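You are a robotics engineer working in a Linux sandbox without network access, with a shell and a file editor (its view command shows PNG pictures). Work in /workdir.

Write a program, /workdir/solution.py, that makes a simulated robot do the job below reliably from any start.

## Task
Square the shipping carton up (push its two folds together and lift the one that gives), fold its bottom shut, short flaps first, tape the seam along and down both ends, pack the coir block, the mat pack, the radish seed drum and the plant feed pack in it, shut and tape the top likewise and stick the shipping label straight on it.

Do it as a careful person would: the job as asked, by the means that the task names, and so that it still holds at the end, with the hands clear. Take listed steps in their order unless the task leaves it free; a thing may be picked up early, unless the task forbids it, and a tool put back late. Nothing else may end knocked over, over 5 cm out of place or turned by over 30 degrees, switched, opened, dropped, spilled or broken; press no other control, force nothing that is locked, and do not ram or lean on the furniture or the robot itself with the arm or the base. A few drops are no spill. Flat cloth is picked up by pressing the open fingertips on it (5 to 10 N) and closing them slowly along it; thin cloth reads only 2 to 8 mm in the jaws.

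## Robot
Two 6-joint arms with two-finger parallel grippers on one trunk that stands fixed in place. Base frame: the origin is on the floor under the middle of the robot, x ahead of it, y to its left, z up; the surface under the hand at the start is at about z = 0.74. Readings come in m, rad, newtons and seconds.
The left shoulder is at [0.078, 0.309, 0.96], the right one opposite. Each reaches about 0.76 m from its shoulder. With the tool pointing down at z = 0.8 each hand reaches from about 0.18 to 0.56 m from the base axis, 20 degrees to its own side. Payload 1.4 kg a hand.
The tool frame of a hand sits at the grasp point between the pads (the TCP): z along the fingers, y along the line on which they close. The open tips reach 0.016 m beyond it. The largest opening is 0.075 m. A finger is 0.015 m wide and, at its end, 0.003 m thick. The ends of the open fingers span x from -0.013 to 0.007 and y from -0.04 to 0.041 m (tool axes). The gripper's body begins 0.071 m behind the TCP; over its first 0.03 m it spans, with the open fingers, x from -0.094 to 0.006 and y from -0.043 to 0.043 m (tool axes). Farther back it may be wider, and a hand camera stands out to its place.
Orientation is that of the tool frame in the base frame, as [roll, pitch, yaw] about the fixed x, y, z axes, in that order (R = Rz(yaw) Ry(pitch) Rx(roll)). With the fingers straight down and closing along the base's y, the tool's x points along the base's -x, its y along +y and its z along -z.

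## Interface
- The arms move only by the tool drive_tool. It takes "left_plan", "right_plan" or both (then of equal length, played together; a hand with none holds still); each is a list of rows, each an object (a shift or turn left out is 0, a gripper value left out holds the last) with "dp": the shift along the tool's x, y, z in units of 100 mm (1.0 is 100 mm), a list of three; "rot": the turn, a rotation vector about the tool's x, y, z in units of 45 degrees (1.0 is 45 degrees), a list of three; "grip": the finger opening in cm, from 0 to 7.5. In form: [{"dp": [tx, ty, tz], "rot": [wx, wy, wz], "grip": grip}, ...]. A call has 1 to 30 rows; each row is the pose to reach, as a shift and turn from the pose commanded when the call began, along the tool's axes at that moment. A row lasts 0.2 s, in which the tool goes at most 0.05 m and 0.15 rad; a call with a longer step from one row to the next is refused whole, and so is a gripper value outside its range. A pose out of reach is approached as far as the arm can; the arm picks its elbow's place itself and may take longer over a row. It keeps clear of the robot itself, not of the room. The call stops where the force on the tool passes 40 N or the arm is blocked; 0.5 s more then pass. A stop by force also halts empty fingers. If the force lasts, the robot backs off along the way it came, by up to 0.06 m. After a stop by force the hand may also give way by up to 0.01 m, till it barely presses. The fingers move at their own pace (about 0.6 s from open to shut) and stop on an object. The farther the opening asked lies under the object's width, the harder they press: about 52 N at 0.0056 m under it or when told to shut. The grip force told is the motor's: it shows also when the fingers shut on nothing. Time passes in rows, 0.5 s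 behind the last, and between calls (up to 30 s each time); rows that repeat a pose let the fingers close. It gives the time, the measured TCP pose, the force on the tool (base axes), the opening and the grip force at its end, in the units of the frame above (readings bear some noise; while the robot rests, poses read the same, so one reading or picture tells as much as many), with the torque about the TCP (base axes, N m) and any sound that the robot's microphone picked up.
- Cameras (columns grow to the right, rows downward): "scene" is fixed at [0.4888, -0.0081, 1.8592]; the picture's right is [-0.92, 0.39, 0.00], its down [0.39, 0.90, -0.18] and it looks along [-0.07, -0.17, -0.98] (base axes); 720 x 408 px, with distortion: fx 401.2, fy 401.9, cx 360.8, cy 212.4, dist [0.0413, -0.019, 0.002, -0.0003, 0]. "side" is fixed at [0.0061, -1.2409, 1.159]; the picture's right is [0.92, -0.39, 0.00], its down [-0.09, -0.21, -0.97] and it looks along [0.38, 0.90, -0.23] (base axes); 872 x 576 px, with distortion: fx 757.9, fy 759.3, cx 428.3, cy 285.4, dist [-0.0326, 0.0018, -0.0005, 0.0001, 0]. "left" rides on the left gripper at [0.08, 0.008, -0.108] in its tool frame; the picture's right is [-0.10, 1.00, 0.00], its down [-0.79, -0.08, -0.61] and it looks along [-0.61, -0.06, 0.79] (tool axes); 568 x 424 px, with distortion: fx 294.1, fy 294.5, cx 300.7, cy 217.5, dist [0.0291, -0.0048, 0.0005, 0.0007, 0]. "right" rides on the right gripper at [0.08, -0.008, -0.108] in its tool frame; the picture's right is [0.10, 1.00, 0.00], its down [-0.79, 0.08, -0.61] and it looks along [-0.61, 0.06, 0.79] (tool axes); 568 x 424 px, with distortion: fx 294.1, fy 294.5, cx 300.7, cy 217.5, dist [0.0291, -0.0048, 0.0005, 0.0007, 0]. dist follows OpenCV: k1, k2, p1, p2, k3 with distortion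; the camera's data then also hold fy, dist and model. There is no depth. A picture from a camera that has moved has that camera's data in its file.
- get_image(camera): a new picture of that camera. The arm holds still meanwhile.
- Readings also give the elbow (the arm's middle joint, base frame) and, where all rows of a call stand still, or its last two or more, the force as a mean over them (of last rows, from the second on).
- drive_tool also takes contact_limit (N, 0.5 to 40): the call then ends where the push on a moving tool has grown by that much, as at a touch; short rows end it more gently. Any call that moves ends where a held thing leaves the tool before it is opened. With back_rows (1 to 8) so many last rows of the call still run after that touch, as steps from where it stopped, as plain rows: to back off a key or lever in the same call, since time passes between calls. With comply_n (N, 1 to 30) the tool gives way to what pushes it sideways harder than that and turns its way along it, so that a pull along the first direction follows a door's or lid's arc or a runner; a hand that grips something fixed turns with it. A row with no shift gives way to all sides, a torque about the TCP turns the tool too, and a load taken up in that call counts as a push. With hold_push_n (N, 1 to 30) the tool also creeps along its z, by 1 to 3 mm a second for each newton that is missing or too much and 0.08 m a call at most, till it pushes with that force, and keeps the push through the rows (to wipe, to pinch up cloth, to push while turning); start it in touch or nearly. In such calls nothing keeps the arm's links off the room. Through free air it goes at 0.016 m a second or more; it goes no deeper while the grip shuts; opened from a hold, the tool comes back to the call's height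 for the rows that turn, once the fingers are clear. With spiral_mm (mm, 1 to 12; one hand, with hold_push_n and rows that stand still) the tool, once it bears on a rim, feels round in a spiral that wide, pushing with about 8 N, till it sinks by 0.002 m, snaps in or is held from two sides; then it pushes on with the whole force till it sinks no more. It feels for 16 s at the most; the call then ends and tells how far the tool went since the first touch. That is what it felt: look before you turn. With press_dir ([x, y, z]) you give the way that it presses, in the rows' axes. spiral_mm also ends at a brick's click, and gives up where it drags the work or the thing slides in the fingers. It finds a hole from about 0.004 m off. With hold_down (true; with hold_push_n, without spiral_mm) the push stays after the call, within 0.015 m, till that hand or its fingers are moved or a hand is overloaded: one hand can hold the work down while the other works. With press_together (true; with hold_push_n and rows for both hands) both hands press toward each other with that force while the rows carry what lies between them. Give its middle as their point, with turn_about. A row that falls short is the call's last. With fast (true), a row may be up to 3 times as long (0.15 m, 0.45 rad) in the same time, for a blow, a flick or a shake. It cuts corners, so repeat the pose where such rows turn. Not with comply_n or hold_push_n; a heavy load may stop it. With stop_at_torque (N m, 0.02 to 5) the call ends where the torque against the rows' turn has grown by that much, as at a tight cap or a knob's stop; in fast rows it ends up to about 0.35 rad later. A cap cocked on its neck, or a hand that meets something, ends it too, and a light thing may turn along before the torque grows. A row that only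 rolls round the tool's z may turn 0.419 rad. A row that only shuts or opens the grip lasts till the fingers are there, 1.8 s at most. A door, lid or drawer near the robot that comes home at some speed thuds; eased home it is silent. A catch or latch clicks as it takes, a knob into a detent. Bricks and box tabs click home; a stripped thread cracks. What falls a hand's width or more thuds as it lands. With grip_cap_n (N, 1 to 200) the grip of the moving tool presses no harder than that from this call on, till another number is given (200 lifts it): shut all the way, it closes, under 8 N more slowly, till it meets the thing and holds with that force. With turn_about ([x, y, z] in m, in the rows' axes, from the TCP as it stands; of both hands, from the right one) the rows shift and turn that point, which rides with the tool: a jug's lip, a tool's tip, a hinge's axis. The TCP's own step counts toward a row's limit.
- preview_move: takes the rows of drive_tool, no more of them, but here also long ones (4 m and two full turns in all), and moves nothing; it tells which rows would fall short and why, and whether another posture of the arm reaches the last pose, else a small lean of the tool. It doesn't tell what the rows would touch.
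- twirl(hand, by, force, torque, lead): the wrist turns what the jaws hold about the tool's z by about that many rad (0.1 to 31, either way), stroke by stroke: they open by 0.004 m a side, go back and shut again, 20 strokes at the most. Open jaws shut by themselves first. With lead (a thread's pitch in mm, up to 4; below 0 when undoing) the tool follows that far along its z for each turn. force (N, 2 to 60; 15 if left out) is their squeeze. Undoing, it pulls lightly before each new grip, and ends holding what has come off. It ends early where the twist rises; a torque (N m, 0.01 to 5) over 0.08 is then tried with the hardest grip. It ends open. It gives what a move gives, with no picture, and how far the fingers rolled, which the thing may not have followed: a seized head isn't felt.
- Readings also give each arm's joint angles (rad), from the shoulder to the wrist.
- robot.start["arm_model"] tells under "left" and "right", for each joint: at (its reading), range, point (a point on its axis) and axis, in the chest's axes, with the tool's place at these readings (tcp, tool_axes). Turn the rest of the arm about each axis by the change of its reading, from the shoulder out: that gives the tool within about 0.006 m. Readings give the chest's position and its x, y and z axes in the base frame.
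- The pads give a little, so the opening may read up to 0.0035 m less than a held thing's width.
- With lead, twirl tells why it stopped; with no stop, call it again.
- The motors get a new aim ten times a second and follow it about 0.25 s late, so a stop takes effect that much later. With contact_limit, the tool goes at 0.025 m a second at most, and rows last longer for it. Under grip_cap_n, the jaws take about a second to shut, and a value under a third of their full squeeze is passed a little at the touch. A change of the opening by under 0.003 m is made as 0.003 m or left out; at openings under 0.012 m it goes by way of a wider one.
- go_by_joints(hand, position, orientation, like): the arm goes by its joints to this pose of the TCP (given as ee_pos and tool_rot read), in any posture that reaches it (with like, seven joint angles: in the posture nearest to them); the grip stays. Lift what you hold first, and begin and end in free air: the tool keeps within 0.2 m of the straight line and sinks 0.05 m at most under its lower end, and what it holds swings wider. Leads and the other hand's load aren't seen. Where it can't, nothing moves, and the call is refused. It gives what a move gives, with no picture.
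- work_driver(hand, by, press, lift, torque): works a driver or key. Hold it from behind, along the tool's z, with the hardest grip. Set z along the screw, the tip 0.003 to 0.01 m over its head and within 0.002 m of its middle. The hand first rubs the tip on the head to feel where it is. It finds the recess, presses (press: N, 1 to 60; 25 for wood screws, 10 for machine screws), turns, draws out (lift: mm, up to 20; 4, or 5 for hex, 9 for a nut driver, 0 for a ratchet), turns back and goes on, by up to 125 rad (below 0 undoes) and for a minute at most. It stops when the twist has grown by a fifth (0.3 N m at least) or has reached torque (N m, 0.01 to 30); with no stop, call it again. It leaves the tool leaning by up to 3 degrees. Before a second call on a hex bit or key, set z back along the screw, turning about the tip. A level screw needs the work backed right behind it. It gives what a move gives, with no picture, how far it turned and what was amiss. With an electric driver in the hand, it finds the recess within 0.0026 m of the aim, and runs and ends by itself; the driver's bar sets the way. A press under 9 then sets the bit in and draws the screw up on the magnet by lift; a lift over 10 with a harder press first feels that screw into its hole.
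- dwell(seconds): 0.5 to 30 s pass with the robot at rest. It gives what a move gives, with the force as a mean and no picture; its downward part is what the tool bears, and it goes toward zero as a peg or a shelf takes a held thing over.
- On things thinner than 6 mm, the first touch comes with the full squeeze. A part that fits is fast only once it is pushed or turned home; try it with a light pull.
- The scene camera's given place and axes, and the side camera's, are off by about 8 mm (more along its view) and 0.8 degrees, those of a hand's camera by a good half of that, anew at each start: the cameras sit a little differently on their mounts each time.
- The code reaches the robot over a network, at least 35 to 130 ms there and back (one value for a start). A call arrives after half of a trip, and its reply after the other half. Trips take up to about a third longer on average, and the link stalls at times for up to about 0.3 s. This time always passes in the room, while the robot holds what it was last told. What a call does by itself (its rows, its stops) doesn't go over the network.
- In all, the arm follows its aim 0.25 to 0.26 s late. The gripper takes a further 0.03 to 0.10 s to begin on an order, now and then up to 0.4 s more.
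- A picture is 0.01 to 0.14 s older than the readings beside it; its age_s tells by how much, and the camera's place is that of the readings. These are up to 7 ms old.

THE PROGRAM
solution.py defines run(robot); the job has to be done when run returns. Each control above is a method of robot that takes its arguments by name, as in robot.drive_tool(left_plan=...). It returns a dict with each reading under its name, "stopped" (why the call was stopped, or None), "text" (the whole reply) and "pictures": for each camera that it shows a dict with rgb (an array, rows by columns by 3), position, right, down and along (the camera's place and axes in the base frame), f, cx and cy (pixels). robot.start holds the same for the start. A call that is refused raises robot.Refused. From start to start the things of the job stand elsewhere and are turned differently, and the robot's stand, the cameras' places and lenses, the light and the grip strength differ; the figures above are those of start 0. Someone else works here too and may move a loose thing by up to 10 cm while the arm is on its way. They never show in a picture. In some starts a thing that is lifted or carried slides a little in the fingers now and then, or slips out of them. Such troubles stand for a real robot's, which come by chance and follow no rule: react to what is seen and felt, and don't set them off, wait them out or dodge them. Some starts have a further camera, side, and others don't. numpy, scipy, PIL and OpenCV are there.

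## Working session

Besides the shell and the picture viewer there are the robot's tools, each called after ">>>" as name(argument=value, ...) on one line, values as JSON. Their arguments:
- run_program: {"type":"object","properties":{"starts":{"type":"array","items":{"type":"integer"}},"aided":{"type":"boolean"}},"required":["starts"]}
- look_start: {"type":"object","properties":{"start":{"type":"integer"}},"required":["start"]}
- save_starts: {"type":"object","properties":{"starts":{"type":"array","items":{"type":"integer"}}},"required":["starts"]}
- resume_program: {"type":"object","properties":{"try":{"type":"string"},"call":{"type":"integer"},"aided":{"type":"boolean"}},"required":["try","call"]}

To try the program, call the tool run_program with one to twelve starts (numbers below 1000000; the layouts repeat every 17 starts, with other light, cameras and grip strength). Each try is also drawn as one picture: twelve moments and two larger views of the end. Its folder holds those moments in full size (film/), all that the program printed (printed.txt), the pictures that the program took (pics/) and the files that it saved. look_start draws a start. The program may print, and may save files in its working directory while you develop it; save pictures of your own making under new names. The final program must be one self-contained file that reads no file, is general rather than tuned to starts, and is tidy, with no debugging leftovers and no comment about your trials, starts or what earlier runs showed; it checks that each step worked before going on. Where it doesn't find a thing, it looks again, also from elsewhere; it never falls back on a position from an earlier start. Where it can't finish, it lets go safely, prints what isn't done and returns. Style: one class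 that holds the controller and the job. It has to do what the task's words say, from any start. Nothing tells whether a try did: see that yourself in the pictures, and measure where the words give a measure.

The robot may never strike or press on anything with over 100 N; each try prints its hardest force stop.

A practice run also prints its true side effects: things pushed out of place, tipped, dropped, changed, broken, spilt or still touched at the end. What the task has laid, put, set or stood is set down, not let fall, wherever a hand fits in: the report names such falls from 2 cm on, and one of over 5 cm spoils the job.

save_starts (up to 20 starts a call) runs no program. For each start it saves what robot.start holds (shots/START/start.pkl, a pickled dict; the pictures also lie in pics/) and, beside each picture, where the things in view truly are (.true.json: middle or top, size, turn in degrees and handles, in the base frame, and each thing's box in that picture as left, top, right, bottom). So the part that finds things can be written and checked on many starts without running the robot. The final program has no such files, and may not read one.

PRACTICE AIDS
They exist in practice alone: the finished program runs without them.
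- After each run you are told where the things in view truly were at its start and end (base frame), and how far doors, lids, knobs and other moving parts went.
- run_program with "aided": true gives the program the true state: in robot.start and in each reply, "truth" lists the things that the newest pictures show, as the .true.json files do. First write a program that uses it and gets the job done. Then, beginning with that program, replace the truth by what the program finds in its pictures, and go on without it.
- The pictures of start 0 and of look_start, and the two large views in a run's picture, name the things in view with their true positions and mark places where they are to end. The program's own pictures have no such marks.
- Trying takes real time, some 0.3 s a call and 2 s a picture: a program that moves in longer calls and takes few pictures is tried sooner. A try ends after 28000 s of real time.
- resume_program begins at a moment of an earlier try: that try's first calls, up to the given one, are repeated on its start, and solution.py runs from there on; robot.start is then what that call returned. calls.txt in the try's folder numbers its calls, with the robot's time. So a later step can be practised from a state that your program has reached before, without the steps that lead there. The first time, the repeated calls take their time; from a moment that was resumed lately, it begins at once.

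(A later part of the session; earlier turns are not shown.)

>>> resume_program(try="047_start5", call=453, aided=true)

```text
start 5: the program ran to its end; ended at 910 s after 18 calls; force stops 0; side effects: order label is still touched; picture: runs/048_start5/film.png
truly, at the start (base frame, m): shipping carton middle [0.406, 0.003, 0.746], turned -92.0 degrees; coir block middle [0.597, 0.152, 0.76], turned 82.0 degrees; shipping carton inside top [0.361, 0.005, 0.822], turned -92.0 degrees; mat pack middle [0.628, 0.032, 0.758], turned -19.0 degrees; radish seed drum middle [0.606, -0.323, 0.766], turned 131.0 degrees; plant feed pack middle [0.614, -0.239, 0.765], turned -28.0 degrees; shipping label middle [0.417, 0.313, 0.819], turned -92.0 degrees; green tape gun middle [0.447, -0.461, 0.773], turned 2.0 degrees; shipping carton left bottom flap middle [0.322, 0.037, 0.752], turned to 0.0 degrees (shut 90.0, open 0.0); shipping carton front bottom flap middle [0.317, 0.007, 0.746], turned to 0.0 degrees (shut 90.0, open 0.0); shipping carton left wall middle [0.407, 0.033, 0.752], turned to 2.0 degrees (shut 90.0, open 0.0); label feeder middle [0.443, 0.312, 0.781], turned -92.0 degrees; shipping carton left top flap middle [0.492, 0.03, 0.752], turned to 0.0 degrees (shut 90.0, open 0.0); shipping carton back bottom flap middle [0.311, -0.143, 0.755], turned to 0.0 degrees (shut 90.0, open 0.0); shipping carton front top flap middle [0.494, 0.0, 0.746], turned to 0.0 degrees (shut 90.0, open 0.0); shipping carton back wall middle [0.4, -0.147, 0.755], turned to 178.0 degrees (shut 90.0, open 0.0)
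truly, at the end (base frame, m): shipping carton middle [0.409, -0.072, 0.796], turned 161.0 degrees; shipping label middle [0.422, 0.313, 0.832], turned -91.0 degrees; label feeder middle [0.443, 0.312, 0.781], turned -92.0 degrees; shipping carton back wall middle [0.458, 0.074, 0.796], turned to 90.2 degrees (shut 90.0, open 0.0); shipping carton right wall middle [0.332, 0.035, 0.796], turned to 89.8 degrees (shut 90.0, open 0.0); shipping carton back top flap middle [0.445, 0.038, 0.847], turned to 90.3 degrees (shut 90.0, open 0.0); shipping carton right top flap middle [0.368, 0.023, 0.843], turned to 90.0 degrees (shut 90.0, open 0.0); shipping carton back bottom flap middle [0.445, 0.038, 0.746], turned to 90.0 degrees (shut 90.0, open 0.0); shipping carton right bottom flap middle [0.368, 0.023, 0.749], turned to 89.7 degrees (shut 90.0, open 0.0); shipping carton front top flap middle [0.421, -0.036, 0.847], turned to 90.3 degrees (shut 90.0, open 0.0); shipping carton left top flap middle [0.498, -0.021, 0.843], turned to 90.0 degrees (shut 90.0, open 0.0); green tape gun middle [0.44, -0.462, 0.773], turned 40.0 degrees
truly, parts that move: shipping carton left bottom flap turns from 90 (shut) to 0 (open) degrees: 0 at the start, 0 to 89.7 on the way, 89.7 at the end; shipping carton front bottom flap turns from 90 (shut) to 0 (open) degrees: 0 at the start, 0 to 90 on the way, 90 at the end; shipping carton left wall turns from 90 (shut) to 0 (open) degrees: 2 at the start, 2 to 89.8 on the way, 89.8 at the end; shipping carton left top flap turns from 90 (shut) to 0 (open) degrees: 0 at the start, 0 to 90.2 on the way, 90 at the end; shipping carton back bottom flap turns from 90 (shut) to 0 (open) degrees: 0 at the start, 0 to 90 on the way, 90 at the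 end; shipping carton front top flap turns from 90 (shut) to 0 (open) degrees: 0 at the start, 0 to 90.4 on the way, 90.3 at the end; shipping carton back wall turns from 90 (shut) to 0 (open) degrees: 178 at the start, 90.1 to 178 on the way, 90.2 at the end; shipping carton back top flap turns from 90 (shut) to 0 (open) degrees: 52.9 at the start, 52.9 to 90.3 on the way, 90.3 at the end
```

```bash
cd /workdir && grep -v rate runs/048*/log.txt | cut -c1-150 | tail -22; ls runs/048*/pics/*.png | xargs -n1 basename | paste -sd' '; cat mont.py | head -20
```

```text
 454 886s R 542,-81,816 e-3,3,1 r1 F-7,0,2 g0
 457 891s R 317,50,916 e4,9,0 r2 F6,7,1 g0
 460 895s R 447,-41,930 e0,-1,-2 r1 F-9,-2,-2 g0
== peek 462
 463 900s R 119,-580,1034 e0,1,3 r1 F4,-3,4 g0
 464 904s L 321,329,826 e-5,-3,-3 r1 F-2,1,4 g41
 465 906s L 366,330,828 e-1,0,-1 r0 F-5,-2,3 g41
 466 907s L 367,331,831 e1,1,1 r0 F-1,0,-4 g41
   label [0.417, 0.313, 0.819] [0.076, 0.114, 0.0] -92.0 0 [0.818, 0.82] 0.041
 469 910s L 369,332,843 e0,0,0 r0 F1,1,0 g0
    ! stopped : stopped in row 1 (left hand): the held thing left the tool; the commanded pose is now the measured one
EXC Trouble('a move was cut short: stopped in row 1 (left hand): the held thing left the tool; the commanded pose is now the measured one') ['run:1300
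real 25 cpu 1
517_scene.png 520_right.png 523_right.png 526_right.png 531_side.png 532_left.png 534_side.png 535_scene.png
#!/usr/bin/env python3
# mont.py out cols scale file[:x0,y0,x1,y1] ...
import sys,cv2,numpy as np,os
out,cols,w=sys.argv[1],int(sys.argv[2]),int(sys.argv[3])
ims=[]
for a in sys.argv[4:]:
    f,*c=a.split(':'); im=cv2.imread(f)
    if c:
        x0,y0,x1,y1=map(int,c[0].split(',')); im=im[y0:y1,x0:x1]
    k=w/im.shape[1]; im=cv2.resize(im,(w,int(im.shape[0]*k)),interpolation=cv2.INTER_CUBIC if k>1 else cv2.INTER_AREA)
    cv2.putText(im,os.path.basename(f)[:-4],(4,16),0,0.5,(0,255,255),1,cv2.LINE_AA); ims.append(im)
rows=[]
for i in range(0,len(ims),cols):
    r=ims[i:i+cols]; h=max(x.shape[0] for x in r)
    r=[np.pad(x,((0,h-x.shape[0]),(0,0),(0,0))) for x in r]+[np.zeros((h,w,3),np.uint8)]*(cols-len(r))
    rows.append(np.hstack(r))
cv2.imwrite(out,np.vstack(rows))
```

```bash
cd /workdir && d=runs/048_start5/pics; ./mont.py v/a.png 3 440 $d/520_right.png $d/523_right.png $d/526_right.png $d/531_side.png:50,250,400,510 $d/532_left.png $d/534_side.png:50,250,400,510; grep " 468 " runs/048*/log.txt; sed -n '/^ 466/,$p' runs/048*/log.txt | head -4 | cut -c1-100; tail -4 runs/048*/calls.txt | cut -c1-300
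```

```text
 466 907s L 367,331,831 e1,1,1 r0 F-1,0,-4 g41
   label [0.417, 0.313, 0.819] [0.076, 0.114, 0.0] -92.0 0 [0.818, 0.82] 0.041
 469 910s L 369,332,843 e0,0,0 r0 F1,1,0 g0
    ! stopped : stopped in row 1 (left hand): the held thing left the tool; the commanded pose is no
468 906.8 s get_image
469 909.9 s drive_tool
470 910.0 s get_image
471 910.1 s get_image
```

View /workdir/v/a.png

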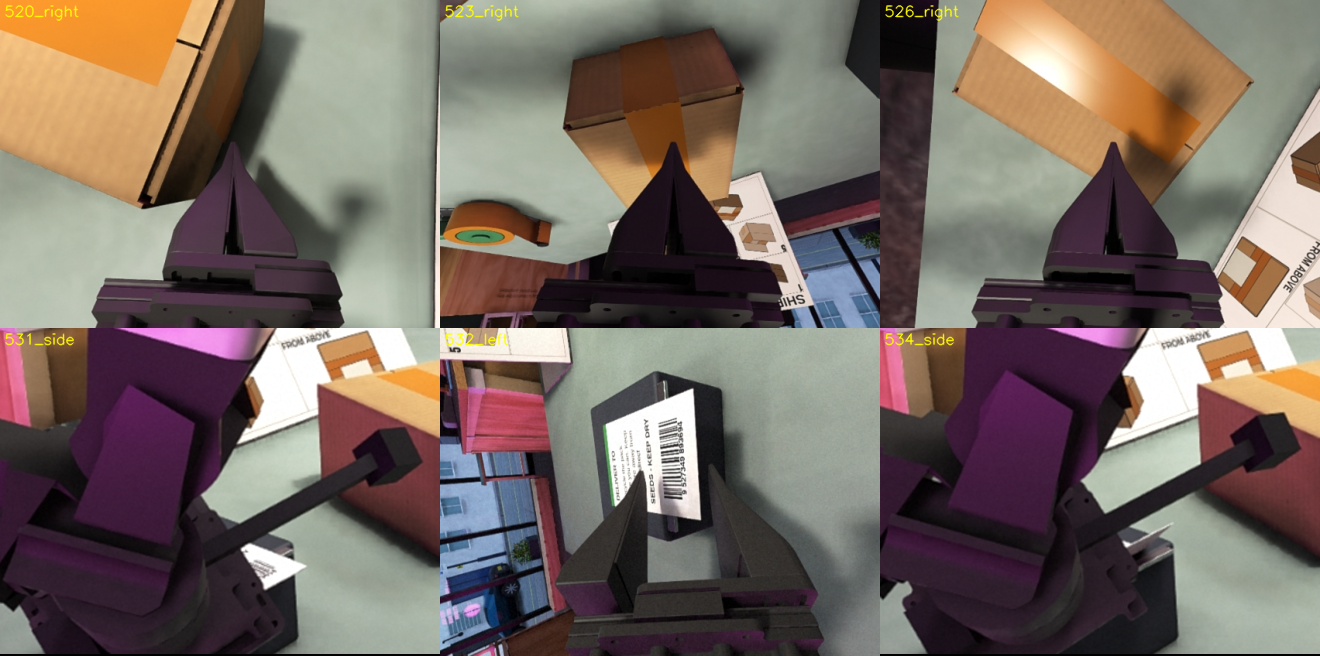

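```bash
cd /workdir && for r in 043 042; do echo RUN $r; grep -E "^   roll|snap|^ [0-9]+ [0-9]+s R" runs/$r*/log.txt | sed -E 's/^ ([0-9]+) ([0-9]+s) R .* (F[-0-9,]+).*/@\1 \3/; s/   roll [-0-9.]+ [-0-9.]+ (\[[^]]*\]).*/\1/; s/.*heard : snap.*/SNAP/; s/0\.//g' | paste -sd' ' | sed 's/, /,/g' | cut -c1-1500; done; python3 - <<'E'
from off import *
s,v=load(views('048*','right')[0]); lid=s.lid()
a,b=np.meshgrid(np.linspace(-.085,.085,340),np.linspace(.005,-.11,230))
im=sample(v.rgb,project(v,lid.p+np.stack([0*a+.1085,a,b],-1)@lid.R.T))
s,v=load(views('048*','right')[1])
im2=sample(v.rgb,project(v,lid.p+np.stack([0*a-.1085,a,b],-1)@lid.R.T))
mont([np.clip(i*2.,0,255).astype(np.uint8) for i in (im,im2)],2,400)
E
```

```text
RUN 043
@170 F11,1,-4 @171 F3,1,-7 @172 F19,0,-2 @173 F-4,-4,-9 [117,-002,-045] @174 F-3,-2,-9 [117,-001,-035] @175 F-7,-3,-9 [119,001,-02] @176 F-14,-2,-10 [122,002,005] @177 F-14,-1,-10 [119,0,01] @178 F11,1,-1 [112,002,012] @179 F16,1,3 [092,003,015] @180 F12,0,2 [086,0,014] @181 F13,1,6 [085,001,013] @182 F11,1,6 [066,001,012] @183 F9,1,6 [047,001,012] @184 F11,0,6 [045,001,012] @190 F9,2,6 [013,-001,011] @191 F8,1,5 [-014,-0,01] @192 F6,2,5 [-036,-002,009] @193 F5,3,5 [-062,-002,009] @194 F5,4,4 [-089,-001,009] @195 F4,4,1 [-102,-002,01] @196 F4,6,0 [-109,001,019] @197 F2,2,0 [-119,-005,011] @198 F2,1,0 [-122,-008,-012] @199 F0,0,0 [-121,0,-012] @200 F-5,1,0 [-118,003,-019] @201 F-6,0,1 [-115,0,-031] @202 F-6,2,1 [-114,001,-041] @203 F-4,2,1 [-115,-002,-055] @204 F-3,2,2 [-114,-003,-067] @206 F-6,3,-10 SNAP @208 F0,-1,-9 @214 F1,-1,-1 @215 F1,1,1 @216 F1,1,4 @217 F1,0,3 @218 F0,0,-4
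RUN 042
@170 F11,1,-4 @171 F3,1,-7 @172 F19,0,-2 @173 F-1,-4,-8 [116,-002,-044] @174 F-2,-5,-9 [115,-002,-04] @175 F4,-3,-6 [115,-001,-032] @176 F-3,-3,-10 [115,001,-019] @177 F-5,-3,-11 [115,001,-001] @178 F8,-2,-5 [113,-005,-01] @179 F5,0,-1 [027,-007,024] @189 F7,2,7 SNAP [02,002,011] @190 F5,1,4 [017,002,011] @191 F6,1,4 [003,003,01] @192 F7,2,7 [-036,001,009] @193 F5,3,7 [-074,0,009] @194 F4,2,6 [-094,-002,008] @195 F4,3,6 [-103,-003,009] @197 F2,2,1 [-089,-022,01] @198 F-2,1,-3 [-159,-045,-068] @200 F-5,2,1 SNAP @202 F-9,-4,-5 @204 F-10,-2,-2 @206 F-11,0,1
```

View /workdir/v/a.png

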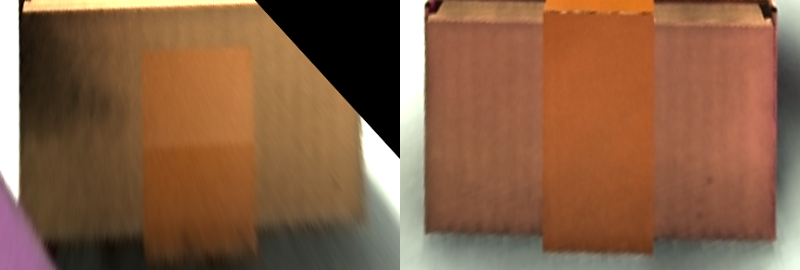

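```bash
cd /workdir
python3 - <<'E'
import re
p='src/70_tape.py'; s=open(p).read()
s=s[:s.index('    def roll_tape')]
s=s.replace("= 3.5, (vec","= 4.6, (vec")
s+='''    def land_roller(self, run, *track):
        """Leads the roller through the air over places on its track and sets it down at the last."""
        places = [tape_track(at) for at in track]
        self.move(0.05, right=[self.gun_at(point - 0.009 * inward, lean, run.extra) for point, _, inward, lean in places])
        point, ahead, inward, lean = places[-1]
        for _ in range(4):
            miss = point - self.roller()
            log('   hover', miss)
            if norm(miss - (miss @ inward) * inward) < 0.0035:
                break
            self.settle("right")
        self.move(0.04, right=self.gun_at(point, lean, 5 * inward + run.extra))
        log('   landed', self.roller())
        run.at = track[-1]

    def roll_tape(self, run, until):
        """Presses the roller along its track, making up for the drag of the tape."""
        for _ in range(20):
            target = min(run.at + np.clip((until - run.at) / 2, 0.011, 0.028), until)
            point, ahead, inward, lean = tape_track(target)
            self.move(0.05, right=self.gun_at(point, lean, 0.6 * ahead + (5 - inward[2]) * inward + run.extra))
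            miss = point - self.roller()
            run.at = target - max(0, miss @ ahead - 0.003)
            run.extra = np.clip(run.extra + vec(30, 50, 70) * (miss - (miss @ inward) * inward), -5, 5)
            log('   roll', target, run.at, self.roller(), run.extra.round(1))
            if run.at > until - 0.001:
                return
        raise Trouble("the tape gun does not move on")

    def lift_off(self, hand, height=0.03):
        aim = self.aim(hand)
        self.move(0.06, **{hand: [Way(aim.p, aim.R), Way(aim.p + height * Z, aim.R)]})

    def tape_seam(self):
        """Lays one strip up the far wall, along the seam and down the near wall, and cuts it by leaning the gun back."""
        lid, run = self.lid(), Record(extra=ZERO)
        self.travel(right=self.gun_at((0.15, 0, 0), -5))
        self.move(0.08, right=self.gun_at((0.14, 0, -0.056), -5))
        self.land_roller(run, -0.173)
        self.roll_tape(run, -0.139)
        self.land_roller(run, -0.137, -0.118, -0.103)
        self.roll_tape(run, -0.04)
        self.lift_off("left", 0.02)
        R = leaning(lid.yaw - 90, 45, lid.yaw + 90)
        self.travel(left=by_tip(lid.at(0, 0.058, 0.03), R, 0.07))
        self.move(0.05, left=by_tip(lid.at(0, 0.058, 0.004), R, 0.07, -15 * Z))
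        self.roll_tape(run, 0.096)
        self.land_roller(run, 0.099, 0.118, 0.135)
        self.roll_tape(run, 0.173)
        end = tape_track(run.at)[0]
        for lean in (38, 30, 22, 14, 5, -5):
            blade = max(0, 0.023 * cos(lean) - 0.012 * sin(lean) - ROLLER_RADIUS)
            self.move(0.05, right=self.gun_at(end - blade * X, lean, 3 * X - Z + run.extra))
            if "snap" in str(self.reading.get("heard")):
                break
        self.move(0.06, right=[self.gun_at(point, lean) for point in (end, end - 0.03 * X, (-0.15, 0, 0.05))])
        self.lift_off("left")
'''
open(p,'w').write(s)
p='src/30_control.py'; s=open(p).read()
s=s.replace('''self.read_pose(hand), self.joints(hand), False
''','''self.read_pose(hand), self.joints(hand), "measured one" in fault
''')
s=s.replace('''        arm = self.arms[hand]
        self.play({hand: [(arm.q, opening, arm.push)]}, grip_cap_n=force)''','''        """Opens or shuts the fingers; whether they then hold something is for the caller to check."""
        arm = self.arms[hand]
        with suppress(Trouble):
            self.play({hand: [(arm.q, opening, arm.push)]}, grip_cap_n=force)''')
open(p,'w').write(s)
p='src/00_geometry.py'; s=open(p).read()
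s=s.replace("from itertools","from contextlib import suppress\nfrom itertools")
open(p,'w').write(s)
E
cat > j5.py <<'E'
def job(s):
    lid=s.lid()
    def lab():
        s.pic('side','left'); t=s.robot.T['shipping label']; log('   label',t['centre'],t['size'],t['yaw'],t['tilt'],t.get('foot_top_z'), s.gap('left'))
    def tape():
        g=s.things['gun']; s.take_gun(WORKING_GRASP); s.tape_seam(); s.stow('left'); s.lay_gun(g,WORKING_GRASP); s.look_at(lid.p,-Z,.22)
    def take():
        s.stow('right'); t=s.robot.T['shipping label'];R0=rot(Z,t['yaw']+90);p0=vec(*t['centre']); u=R0[:,0]
        R=R0@rot(Y,45)@rot(Z,-30)@np.column_stack([Y,Z,X])@rot(Z,180); tip=p0+R0@vec(-.057+.013,.012,.003)
        s.travel(left=by_tip(tip-.04*u,R,.04)); s.move(.04,left=by_tip(tip,R)); s.settle('left')
        s.move(.04,left=by_tip(tip+R0@vec(.004,0,.014),R,.012)); lab()
        s.set_grip('left',0); lab()
        for d in ((.012,0,.035),(.025,0,.06),(.03,0,.09),(.03,0,.13)): s.move(.04,left=by_tip(tip+R0@vec(*d),R)); lab()
    s.steps(('tape2',tape),('take',take))
E
./rs 047 hold2; ./mk 5 st.py j5.py
```

```text
/workdir/runs/047_start5 call 397
dry ok 5 72 121.6 real 1 cpu 2
```

>>> resume_program(try="047_start5", call=397, aided=true)

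```text
start 5: the program ran to its end; ended at 839 s after 38 calls; force stops 0; side effects: order back top is still touched; order front top is still touched; order gun is still touched; picture: runs/049_start5/film.png
truly, at the start (base frame, m): shipping carton middle [0.406, 0.003, 0.746], turned -92.0 degrees; coir block middle [0.597, 0.152, 0.76], turned 82.0 degrees; shipping carton inside top [0.361, 0.005, 0.822], turned -92.0 degrees; mat pack middle [0.628, 0.032, 0.758], turned -19.0 degrees; radish seed drum middle [0.606, -0.323, 0.766], turned 131.0 degrees; plant feed pack middle [0.614, -0.239, 0.765], turned -28.0 degrees; shipping label middle [0.417, 0.313, 0.819], turned -92.0 degrees; green tape gun middle [0.447, -0.461, 0.773], turned 2.0 degrees; shipping carton left bottom flap middle [0.322, 0.037, 0.752], turned to 0.0 degrees (shut 90.0, open 0.0); shipping carton front bottom flap middle [0.317, 0.007, 0.746], turned to 0.0 degrees (shut 90.0, open 0.0); shipping carton left wall middle [0.407, 0.033, 0.752], turned to 2.0 degrees (shut 90.0, open 0.0); label feeder middle [0.443, 0.312, 0.781], turned -92.0 degrees; shipping carton left top flap middle [0.492, 0.03, 0.752], turned to 0.0 degrees (shut 90.0, open 0.0); shipping carton back bottom flap middle [0.311, -0.143, 0.755], turned to 0.0 degrees (shut 90.0, open 0.0); shipping carton front top flap middle [0.494, 0.0, 0.746], turned to 0.0 degrees (shut 90.0, open 0.0); shipping carton back wall middle [0.4, -0.147, 0.755], turned to 178.0 degrees (shut 90.0, open 0.0)
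truly, at the end (base frame, m): shipping carton middle [0.408, -0.072, 0.796], turned 161.0 degrees; coir block middle [0.485, -0.046, 0.767], turned 70.0 degrees; plant feed pack middle [0.421, -0.029, 0.768], turned 141.0 degrees; shipping label middle [0.417, 0.313, 0.819], turned -92.0 degrees; shipping carton right top flap middle [0.368, 0.023, 0.843], turned to 90.1 degrees (shut 90.0, open 0.0); shipping carton back top flap middle [0.445, 0.038, 0.847], turned to 90.3 degrees (shut 90.0, open 0.0); shipping carton front top flap middle [0.421, -0.036, 0.847], turned to 90.3 degrees (shut 90.0, open 0.0); green tape gun middle [0.593, -0.061, 0.974], turned -120.0 degrees; shipping carton right wall middle [0.332, 0.035, 0.796], turned to 89.9 degrees (shut 90.0, open 0.0); shipping carton back wall middle [0.457, 0.074, 0.796], turned to 90.1 degrees (shut 90.0, open 0.0); shipping carton left top flap middle [0.498, -0.021, 0.843], turned to 90.1 degrees (shut 90.0, open 0.0); shipping carton right bottom flap middle [0.368, 0.023, 0.749], turned to 89.7 degrees (shut 90.0, open 0.0); shipping carton back bottom flap middle [0.445, 0.038, 0.746], turned to 90.0 degrees (shut 90.0, open 0.0); shipping carton left wall middle [0.534, -0.033, 0.796], turned to 89.9 degrees (shut 90.0, open 0.0); leaflet middle [0.795, -0.106, 0.877], turned -92.0 degrees; label feeder middle [0.443, 0.312, 0.781], turned -92.0 degrees
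truly, parts that move: shipping carton left bottom flap turns from 90 (shut) to 0 (open) degrees: 0 at the start, 0 to 89.7 on the way, 89.7 at the end; shipping carton front bottom flap turns from 90 (shut) to 0 (open) degrees: 0 at the start, 0 to 90 on the way, 90 at the end; shipping carton left wall turns from 90 (shut) to 0 (open) degrees: 2 at the start, 2 to 89.9 on the way, 89.9 at the end; shipping carton left top flap turns from 90 (shut) to 0 (open) degrees: 0 at the start, 0 to 90.1 on the way, 90.1 at the end; shipping carton back bottom flap turns from 90 (shut) to 0 (open) degrees: 0 at the start, 0 to 90 on the way, 90 at the end; shipping carton front top flap turns from 90 (shut) to 0 (open) degrees: 0 at the start, 0 to 90.3 on the way, 90.3 at the end; shipping carton back wall turns from 90 (shut) to 0 (open) degrees: 178 at the start, 90.1 to 178 on the way, 90.1 at the end; shipping carton back top flap turns from 90 (shut) to 0 (open) degrees: 52.9 at the start, 52.9 to 90.3 on the way, 90.3 at the end
```

```bash
cd /workdir && cat > tl <<'E'
#!/bin/bash
# tl LOG : compact taping log
grep -E "^   (roll|hover|landed)|snap" $1 | sed -E 's/   roll [-0-9.]+ [-0-9.]+ (\[[^]]*\]).*/\1/; s/.*heard : .*snap.*/SNAP/; s/0\.//g; s/   hover /h/; s/   landed /L/' | paste -sd' ' | sed 's/, /,/g'
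E
chmod +x tl; ./tl runs/049*/log.txt; sed -n '/== tape2/,$p' runs/049*/log.txt | cut -c1-130; d=runs/049_start5/pics; ./mont.py v/a.png 4 330 $d/*right.png $(ls $d/*left.png) $(ls $d/*side.png | tail -1):0,100,500,480
```

```text
h[-012,-004,001] h[-006,001,002] L[118,-002,-048] SNAP [117,-001,-033] [118,-001,-022] [117,-001,-016] h[003,-003,-009] h[0,0,-009] L[113,0,013] [121,-007,-013] [12,-006,-007] [119,-006,-007] [118,-005,-007] [117,-005,-01] [115,-004,-01] [114,-002,-011] [114,-002,-011] [114,-001,-011] [114,-001,-011] [113,-001,-011] [114,-001,-011] [113,-001,-011] [113,-001,-011] [113,-001,-011] [113,-001,-011] [113,-001,-011] [113,-001,-011] [113,-001,-011] [113,-001,-011]ls: cannot access 'runs/049_start5/pics/*left.png': No such file or directory
[ WARN:0@0.009] global loadsave.cpp:275 findDecoder imread_('runs/049_start5/pics/*right.png'): can't open/read file: check file path/integrity
Traceback (most recent call last):
  File "/workdir/./mont.py", line 10, in <module>
    k=w/im.shape[1]; im=cv2.resize(im,(w,int(im.shape[0]*k)),interpolation=cv2.INTER_CUBIC if k>1 else cv2.INTER_AREA)
        ^^^^^^^^
AttributeError: 'NoneType' object has no attribute 'shape'
```

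View /workdir/v/a.png

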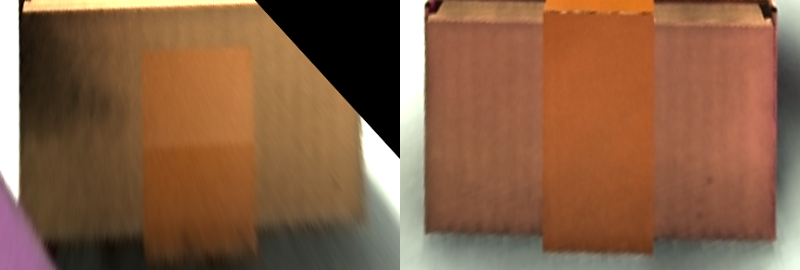

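```bash
cd /workdir && python3 - <<'E'
from off import *
for d in sorted(glob.glob('runs/0*')):
    if not os.path.exists(d+'/rec.pkl'): continue
    R=pickle.load(open(d+'/rec.pkl','rb'))
    for h in SIDE:
        r=[x for x in R if len(x)==9 and x[1]==h and not x[7] and not np.any(x[8])]
        if len(r)<12 or (d.endswith('t5') and d[5:8] not in('021','046')): continue
        e=np.array([np.where(np.abs(x[4])>.99,(x[2]+x[5]-x[3])*x[4]+x[6],np.nan) for x in r])/DEG
        print(d[5:],h[0],len(r),np.nanmedian(e,0).round(2),(1.48*np.nanmedian(np.abs(e-np.nanmedian(e,0)),0)).round(2))
R=pickle.load(open('runs/047_start5/rec.pkl','rb'))
for x in R:
    if x[1]=='right' and (407<=x[0]<=415 or 428<=x[0]<=435): print(x[0],(x[2]/DEG).round(0),((x[3]-x[2])/DEG).round(1),x[4].round(1))
E
```

```text
018_start22 l 30 [0.34 1.45 1.02 1.56 1.18 1.12] [0.18 0.48 0.43 0.47 0.25 0.24]
018_start22 r 31 [0.47 1.2  1.11 1.27 1.13 1.14] [0.18 0.49 0.32 0.52 0.21 0.37]
021_start5 l 19 [0.37 1.43 1.06 1.42 1.14 1.13] [0.12 0.26 0.33 0.63 0.43 0.32]
021_start5 r 18 [0.42 1.15 1.12 1.37 1.11 1.16] [0.19 0.4  0.39 0.48 0.25 0.46]
046_start5 l 49 [0.3  1.51 1.2  1.4  0.91 0.83] [0.17 0.47 0.54 0.36 0.22 0.25]
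046_start5 r 43 [0.42 1.48 1.03 1.12 0.83 0.8 ] [0.1  0.45 0.43 0.3  0.13 0.2 ]
407 [ 11.  44.  72.  -3.  31. -11.] [-0.  -0.1  0.2 -0.4 -0.2  0.9] [ 0.7 -1.  -1.   1.   0.7  0.8]
408 [ 11.  43.  70.  -0.  31. -11.] [-0.   0.1  0.  -0.3 -0.2  0.9] [ 0.4 -1.  -1.   1.   0.4  0.6]
409 [ 11.  43.  67.   2.  30. -11.] [-0.   0.1 -0.4  0.1 -0.1  0.7] [-0.3 -1.  -1.   1.  -0.2  0.1]
410 [ 11.  43.  65.   5.  30. -11.] [-0.2  0.   0.7 -1.2 -0.3  0.6] [-0.8 -1.  -1.   1.  -0.7 -0.3]
411 [ 11.  43.  63.   7.  30. -11.] [-0.1 -0.5  1.4 -1.8 -0.4  1. ] [-0.5 -1.  -1.   1.  -0.4 -0. ]
412 [ 11.  40.  66.   7.  31. -11.] [ 0.4  0.3 -0.1 -1.  -0.8  2.2] [ 1. -1.  1. -1.  1.  1.]
413 [ 12.  37.  70.   5.  32. -10.] [-0.   0.4 -0.4  0.6 -1.4  2. ] [ 1. -1.  1. -1.  1.  1.]
414 [ 13.  35.  75.   2.  32. -10.] [-0.3  0.1 -0.  -0.4 -0.5  1.3] [ 1. -1.  1. -1.  1.  1.]
415 [13. 33. 79.  0. 33. -9.] [-0.2  0.1 -0.5 -0.5  0.9  0.7] [ 1. -1.  1. -1.  1.  1.]
428 [ 53. -14. 138. -23.  78. -31.] [ 0.1 -0.  -0.3  0.8 -0.1  0.5] [ 1. -1.  1. -1.  1. -1.]
429 [ 59. -15. 141. -24.  84. -34.] [ 0.1 -0.5  0.   1.  -0.3  0.8] [ 1. -1.  1. -1.  1. -1.]
430 [ 65. -16. 143. -27.  90. -37.] [-0.2 -0.7 -0.5 -0.  -0.3  0.4] [ 1.  -0.9  1.  -1.   1.  -1. ]
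431 [ 71. -14. 145. -31.  97. -40.] [0.1 0.6 0.  1.9 0.2 1. ] [ 1.  1.  1. -1.  1. -1.]
432 [ 75. -11. 149. -38. 101. -43.] [-0.1  0.3 -0.1  0.2  0.2  0.2] [ 1.  1.  1. -1.  1. -1.]
433 [ 75.  -9. 150. -41. 101. -43.] [ 0.1  0.1 -0.4 -0.9  0.6 -0.7] [ 0.7  1.   1.  -1.   0.7 -1. ]
434 [ 75.  -7. 151. -44. 101. -43.] [ 0.2  0.7 -0.2 -0.   0.5 -0.8] [-0.5  1.   1.  -1.  -0.5 -1. ]
435 [ 75.  -5. 152. -47. 101. -43.] [ 0.   0.2 -0.2  0.3  0.4 -0.9] [-1.  1.  1. -1. -1. -1.]
```

```bash
cd /workdir && python3 - <<'E'
p='src/70_tape.py'; s=open(p).read()
a=s.index('    def land_roller'); b=s.index('    def lift_off')
s=s[:a]+'''    def roll_tape(self, run, until):
        """Leads the roller along its track. It hardly presses at the corners, where the soft arm would jump off."""
        track = np.linspace(-0.22, 0.22, 441)
        points = np.array([tape_track(at)[0] for at in track])
        for _ in range(40):
            target = min(run.at + (0.025 if abs(run.at + 0.012) < 0.075 else 0.01 if run.touching else 0.003), until)
            point, ahead, inward, lean = tape_track(target)
            firm = np.interp(abs(abs(target) - 0.118), (0.012, 0.032), (0, 1))
            point = point + 0.003 * (1 - firm) * inward
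            self.move(0.05, right=self.gun_at(point, lean, 0.8 * ahead + (0.5 + firm * (4.5 - inward[2])) * inward + run.extra))
            roller = self.roller()
            miss, nearest = point - roller, tape_track(track[norm(points - roller).argmin()])
            run.at = min(target, track[norm(points - roller).argmin()] + 0.004)
            run.touching = (nearest[0] - roller) @ nearest[2] < 0.002
            run.extra = np.clip(run.extra + vec(35, 50, 70) * (miss - run.touching * (miss @ inward) * inward), -6, 6)
            log('   roll', target, run.at, roller, run.extra.round(1))
            if run.at > until - 0.001:
                return
        raise Trouble("the tape gun does not move on")

'''+s[b:]
s=s.replace('''Record(extra=ZERO)''','''Record(at=-0.171, extra=ZERO, touching=True)''')
s=s.replace('''(0.14, 0, -0.056), -5))
        self.land_roller(run, -0.173)
        self.roll_tape(run, -0.139)
        self.land_roller(run, -0.137, -0.118, -0.103)
''','''(0.14, 0, -0.054), -5))
        self.move(0.04, right=[self.gun_at((0.118, 0, -0.045), -5), self.gun_at((0.12, 0, -0.044), -5, -5 * X)])
        log('   landed', self.roller())
''')
s=s.replace('''        self.roll_tape(run, 0.096)
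        self.land_roller(run, 0.099, 0.118, 0.135)
''','')
open(p,'w').write(s)
E
./mk 5 st.py j5.py
```

```text
dry ok 5 47 94.3 real 1 cpu 1
```

>>> resume_program(try="047_start5", call=397, aided=true)

```text
start 5: the program ran to its end; ended at 930 s after 96 calls; force stops 0; side effects: order label is still touched; picture: runs/050_start5/film.png
truly, at the start (base frame, m): shipping carton middle [0.406, 0.003, 0.746], turned -92.0 degrees; coir block middle [0.597, 0.152, 0.76], turned 82.0 degrees; shipping carton inside top [0.361, 0.005, 0.822], turned -92.0 degrees; mat pack middle [0.628, 0.032, 0.758], turned -19.0 degrees; radish seed drum middle [0.606, -0.323, 0.766], turned 131.0 degrees; plant feed pack middle [0.614, -0.239, 0.765], turned -28.0 degrees; shipping label middle [0.417, 0.313, 0.819], turned -92.0 degrees; green tape gun middle [0.447, -0.461, 0.773], turned 2.0 degrees; shipping carton left bottom flap middle [0.322, 0.037, 0.752], turned to 0.0 degrees (shut 90.0, open 0.0); shipping carton front bottom flap middle [0.317, 0.007, 0.746], turned to 0.0 degrees (shut 90.0, open 0.0); shipping carton left wall middle [0.407, 0.033, 0.752], turned to 2.0 degrees (shut 90.0, open 0.0); label feeder middle [0.443, 0.312, 0.781], turned -92.0 degrees; shipping carton left top flap middle [0.492, 0.03, 0.752], turned to 0.0 degrees (shut 90.0, open 0.0); shipping carton back bottom flap middle [0.311, -0.143, 0.755], turned to 0.0 degrees (shut 90.0, open 0.0); shipping carton front top flap middle [0.494, 0.0, 0.746], turned to 0.0 degrees (shut 90.0, open 0.0); shipping carton back wall middle [0.4, -0.147, 0.755], turned to 178.0 degrees (shut 90.0, open 0.0)
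truly, at the end (base frame, m): shipping carton middle [0.409, -0.072, 0.796], turned 161.0 degrees; radish seed drum middle [0.436, 0.026, 0.769], turned 56.0 degrees; shipping label middle [0.428, 0.312, 0.915], turned -92.0 degrees; label feeder middle [0.443, 0.312, 0.781], turned -92.0 degrees; shipping carton back wall middle [0.458, 0.074, 0.796], turned to 90.1 degrees (shut 90.0, open 0.0); shipping carton back top flap middle [0.445, 0.038, 0.847], turned to 90.3 degrees (shut 90.0, open 0.0); shipping carton right top flap middle [0.368, 0.023, 0.843], turned to 90.0 degrees (shut 90.0, open 0.0); shipping carton right wall middle [0.332, 0.035, 0.796], turned to 89.9 degrees (shut 90.0, open 0.0); shipping carton back bottom flap middle [0.445, 0.038, 0.746], turned to 90.0 degrees (shut 90.0, open 0.0); shipping carton right bottom flap middle [0.368, 0.023, 0.749], turned to 89.7 degrees (shut 90.0, open 0.0); shipping carton front top flap middle [0.421, -0.036, 0.847], turned to 90.3 degrees (shut 90.0, open 0.0); shipping carton left top flap middle [0.498, -0.021, 0.843], turned to 90.0 degrees (shut 90.0, open 0.0); shipping carton left wall middle [0.535, -0.033, 0.796], turned to 89.9 degrees (shut 90.0, open 0.0); green tape gun middle [0.441, -0.461, 0.773], turned 40.0 degrees
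truly, parts that move: shipping carton left bottom flap turns from 90 (shut) to 0 (open) degrees: 0 at the start, 0 to 89.7 on the way, 89.7 at the end; shipping carton front bottom flap turns from 90 (shut) to 0 (open) degrees: 0 at the start, 0 to 90 on the way, 90 at the end; shipping carton left wall turns from 90 (shut) to 0 (open) degrees: 2 at the start, 2 to 89.9 on the way, 89.9 at the end; shipping carton left top flap turns from 90 (shut) to 0 (open) degrees: 0 at the start, 0 to 90.5 on the way, 90 at the end; shipping carton back bottom flap turns from 90 (shut) to 0 (open) degrees: 0 at the start, 0 to 90 on the way, 90 at the end; shipping carton front top flap turns from 90 (shut) to 0 (open) degrees: 0 at the start, 0 to 90.4 on the way, 90.3 at the end; shipping carton back wall turns from 90 (shut) to 0 (open) degrees: 178 at the start, 90.1 to 178 on the way, 90.1 at the end; shipping carton back top flap turns from 90 (shut) to 0 (open) degrees: 52.9 at the start, 52.9 to 90.3 on the way, 90.3 at the end
```

```bash
cd /workdir && rm v/a.png; ./tl runs/050*/log.txt; sed -n '/== tape2/,$p' runs/050*/log.txt | cut -c1-130; d=runs/050_start5/pics; ./mont.py v/a.png 4 330 $d/*right.png $(ls $d/*left.png) $(ls $d/*side.png | tail -1):0,100,500,480
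```

```text
L[118,0,-049] SNAP [118,001,-037] [118,0,-027] [119,001,-016] [121,002,-004] [119,003,006] [111,005,012] [111,002,012] [111,002,011] [11,002,011] [11,002,011] [11,002,011] [109,002,011] [109,002,011] [108,002,011] [108,002,011] [107,002,011] [107,001,011] [106,001,011] [005,-009,014] [-003,-015,013] [046,001,013] [052,0,013] [051,001,014] [051,002,014] [05,002,014] [05,002,014] [05,002,014] [049,002,014] [047,003,014] [046,003,014] [043,003,014] [0,-003,012] [-018,-004,012] [-038,-003,012] [-063,-003,012] [-086,-005,012] [-098,-003,012] [-113,-004,007] [-122,-004,-005] [-121,-003,-006] [-117,007,002] [-093,-005,012] [-101,-002,012] [-122,-004,-007] [-122,-008,-014] [-119,001,-007] [-118,004,-012] [-117,002,-02] [-117,-001,-034] [-117,-002,-044] SNAP
== tape2 471
 472 913s R 119,-579,1033 e0,1,3 r1 F4,-4,5 g0
 473 916s L 321,329,827 e-5,-3,-3 r1 F-1,2,4 g41
 474 918s L 366,330,828 e0,-1,-1 r0 F-5,-2,4 g41
 475 919s L 368,331,832 e2,1,2 r0 F0,2,-4 g41
 476 921s L 370,331,844 e0,1,0 r0 F0,0,-5 g12
   label [0.42, 0.313, 0.83] [0.076, 0.114, 0.0] -92.0 0 [0.819, 0.84] 0.012
 479 922s L 372,331,846 e1,1,3 r0 F0,0,0 g0
   label [0.422, 0.313, 0.833] [0.076, 0.114, 0.0] -92.0 2 [0.819, 0.848] 0.0
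 482 924s L 377,331,864 e-1,1,0 r0 F0,0,-5 g0
   label [0.425, 0.313, 0.842] [0.076, 0.114, 0.0] -92.0 30 [0.819, 0.865] 0.0
 485 926s L 390,329,889 e-1,0,0 r0 F0,0,-5 g0
   label [0.433, 0.312, 0.855] [0.076, 0.114, 0.0] -92.0 39 [0.819, 0.891] 0.0
 488 928s L 395,329,919 e-1,-1,0 r0 F-1,1,-4 g0
   label [0.428, 0.312, 0.875] [0.076, 0.114, 0.0] -92.0 55 [0.829, 0.92] 0.0
 491 930s L 395,328,959 e-1,-1,-1 r0 F-1,0,-5 g0
   label [0.428, 0.312, 0.915] [0.076, 0.114, 0.0] -92.0 55 [0.87, 0.96] 0.0
== take 493
real 262 cpu 2rm: cannot remove 'v/a.png': No such file or directory
```

View /workdir/v/a.png

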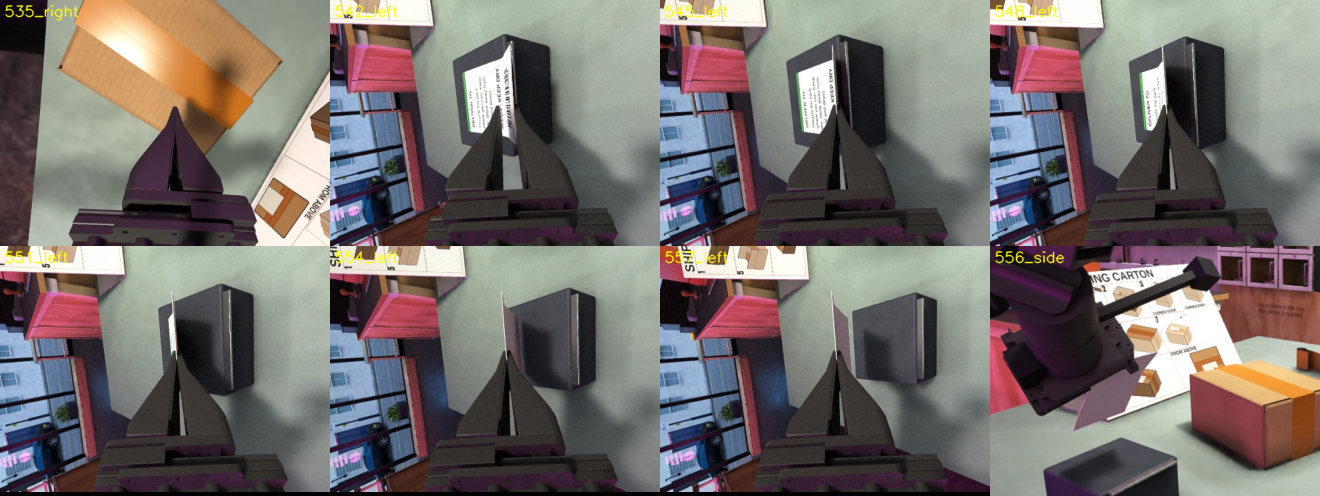

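```bash
cd /workdir
python3 - <<'E'
p='src/10_shapes.py'; s=open(p).read()
a=s.index('    end, bend = LENGTH'); b=s.index('def solid')
s=s[:a]+'''    end, radius = 0.0985, 0.022
    bend = radius * np.pi / 2
    R = rot(Y, np.interp(at, (-end - bend, -end, end, end + bend), (90, 0, 0, -90)))
    point = radius * R[:, 2] - np.clip(at, -end, end) * X - (0.008 + max(abs(at) - end - bend, 0)) * Z
    return point, -R[:, 0], -R[:, 2], np.interp(at, (-0.02, end + 0.02), (-5, 45))


'''+s[b:]
s=s.replace('WORK_SPOT, WORK','LABEL, FEEDER = vec(0.114, 0.076), vec(0.118, 0.12, 0.075)\nWORK_SPOT, WORK')
open(p,'w').write(s)
p='src/70_tape.py'; s=open(p).read()
a=s.index('        for _ in range(40):'); b=s.index('    def lift_off')
s=s[:a]+'''        for _ in range(40):
            target = min(run.at + (0.025 if abs(run.at + 0.012) < 0.07 else 0.011), until)
            point, ahead, inward, lean = tape_track(target)
            firm = np.interp(abs(abs(target) - 0.116), (0.016, 0.036), (0, 1))
            point = point - (run.ease + np.interp(target, (-0.15, -0.125, -0.102, -0.08, 0.08, 0.105, 0.13, 0.15),
                                                  (0, -0.003, 0.001, 0, 0, -0.003, 0, 0))) * inward
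            self.move(0.05, right=self.gun_at(point, lean, 0.8 * ahead + (1 + firm * (4 - inward[2])) * inward + run.extra))
            miss, reached = point - self.roller(), track[norm(points - self.roller()).argmin()]
            run.ease = run.ease + 0.003 * (1 - firm) if reached < target - 0.008 else run.ease / 3
            run.at = max(run.at, np.clip(target, reached - 0.004, reached + 0.006))
            run.extra = np.clip(run.extra + (0.4 + 0.6 * firm) * vec(35, 50, 70) * (miss - (miss @ inward) * inward), -3, 3)
            log('   roll', target, run.at, self.roller(), run.extra.round(1))
            if run.at > until - 0.001:
                return
        raise Trouble("the tape gun does not move on")

'''+s[b:]
s=s.replace('Record(at=-0.171, extra=ZERO, touching=True)','Record(at=-0.17, extra=ZERO, ease=0.0)').replace('0.173','0.172')
open(p,'w').write(s)
E
cat > src/78_label.py <<'E'

    # ------------------------------------------------------------ the label

    @staticmethod
    def peel_poses(middle, R, bend, azimuth, flip):
        """Tool poses that pinch the end of a flat label, bent up by bend, and peel it off."""
        bend, azimuth, flip = (np.reshape(a, (-1, 1)) for a in (bend, azimuth, flip))
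        chord = (bend + 10 * cos(bend)) * vec(0.03, 0.19, 0.4, 0.7, 1, 1)
        span = LABEL[0] - vec(0.013, 0.015, 0.015, 0.014, 0.013, 0.013)
        tip = np.stack([LABEL[0] / 2 - span * cos(chord), -np.clip(azimuth / 2400, -0.022, 0.022) + 0 * chord,
                        span * sin(chord) + vec(0, 0, 0, 0, 0, 0.04)], -1)
        tool = R @ rot(Y, bend + 0 * chord) @ rot(Z, azimuth) @ np.column_stack([Y, Z, X]) @ rot(Z, flip)
        return middle + tip @ R.T - tool @ TIP, tool

    def label_plan(self, hand, place):
        """A grasp that serves both at the feeder and on the carton."""
        feeder = self.things["feeder"]

        def plan(grasp):
            bend = np.arange(20, 71, 5)
            cost = ((bend - 35) / 25) ** 2 + (grasp[0] / 60) ** 2
            take, put = (self.rate(hand, *self.peel_poses(middle, R, bend, *grasp), 0.02, cost, (name,), ("arm",))[0] for middle, R, name
                         in ((feeder.p + feeder.R @ vec(-0.026, 0, FEEDER[2]), feeder.R, "feeder"), (place, self.lid().R, "carton")))
            return Record(cost=take.cost + put.cost, hand=hand, take=take.ways, put=put.ways)

        return cheapest(plan, product(range(-60, 61, 15), (0, 180)))

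    def press_pose(self, hand, points):
        """Poses of two fingertips that press on points of the lid, side by side across the seam."""
        way, tilt, flip = (a[:, None] for a in grid(range(-40, 41, 20), range(0, 51, 10), (0, 180)))
        R = self.lid().R @ leaning(way, tilt + np.zeros(len(points)), way + flip)
        return self.rate(hand, points - R @ TIP, R, 0.036, ((way / 40) ** 2 + (tilt / 30) ** 2)[:, 0], ("carton",))[0]

    def stick_label(self):
        """One hand peels the label off and rolls it onto the carton; the other holds it there and presses it on."""
        lid, feeder = self.lid(), self.things["feeder"]
        place = lid.at(0, 0.02, CARD / 2)
        plan = cheapest(lambda hand: self.label_plan(hand, place), SIDE)
        hand, other, first = plan.hand, OTHER[plan.hand], plan.take[0]
        self.stow(other)
        self.travel(**{hand: Way(first.p - 0.03 * feeder.R[:, 0], first.R, 0.04)})
        self.move(0.04, **{hand: first})
        self.settle(hand)
        self.move(0.04, **{hand: plan.take[1]._replace(grip=0.012)})
        self.set_grip(hand, 0)
        self.move(0.04, **{hand: plan.take[2:]})
        last = plan.take[-1]
        loose = feeder.p + feeder.R @ vec(0.02, 0, FEEDER[2] + 0.06)
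        self.arms[hand].held = np.r_[(loose - last.p) @ last.R, 0.045][None]
        self.travel(**{hand: plan.put[-1]})
        self.settle(hand)
        self.lab()
        self.move(0.03, **{hand: plan.put[-2:0:-1]})
        self.lab()
        self.arms[hand].held = np.zeros((0, 4))
        way = self.press_pose(other, place[None] + 0.035 * lid.R[:, 0] + 0.003 * Z).ways[0]
        self.travel(**{other: Way(way.p + 0.03 * Z, way.R, 0.036)})
        self.move(0.05, **{other: [way, way._replace(push=-10 * Z)]})
        self.lab()
        self.set_grip(hand, 0.015)
        self.shift(hand, -0.04 * lid.R[:, 0], 0.03)
        self.lab()
        self.stow(hand)
        self.lift_off(other, 0.015)
        self.lab()
        dabs = self.press_pose(other, place + np.linspace(0.05, -0.05, 9)[:, None] * lid.R[:, 0] + 0.003 * Z).ways
        self.move(0.07, **{other: [Way(way.p + up * Z, way.R, None, -force * Z) for way in dabs
                                   for up, force in ((0.01, 0), (0, 0), (0, 9), (0, 0), (0.01, 0))]})
        self.lift_off(other)
        self.lab()
E
cat >> dev.py <<'E'
def _lab(s):
    s.pic('side'); t=s.robot.T['shipping label']; log('   label',t['centre'],t['yaw'],t['tilt'],t.get('foot_top_z'))
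Dev.lab=_lab
E
cat > j5.py <<'E'
def job(s):
    lid=s.lid()
    def tape():
        g=s.things['gun']; s.take_gun(WORKING_GRASP); s.tape_seam(); s.stow('left'); s.lay_gun(g,WORKING_GRASP)
    s.steps(('tape2',tape),('label',lambda:(s.stick_label(),s.look_at(lid.p,-Z,.25))))
E
./mk 5 st.py j5.py; grep rate /tmp/dry/log.txt | tail -4
```

```text
  File "/workdir/solution.py", line 1251, in stick_label
    self.travel(**{other: Way(way.p + 0.03 * Z, way.R, 0.036)})
    ~~~~~~~~~~~^^^^^^^^^^^^^^^^^^^^^^^^^^^^^^^^^^^^^^^^^^^^^^^^
  File "/workdir/solution.py", line 667, in travel
    raise Trouble(f"the {hand} hand cannot reach that far")
<run_path>.Trouble: the right hand cannot reach that far
   rate right #2 cost 15.0 gap -0.011 room 0.05
   rate right #3 cost 3.5 gap 0.011 room 0.76
   rate right #10 cost 5.0 gap 0.012 room 0.70
   rate right #16 cost 6.6 gap 0.007 room 0.07
```

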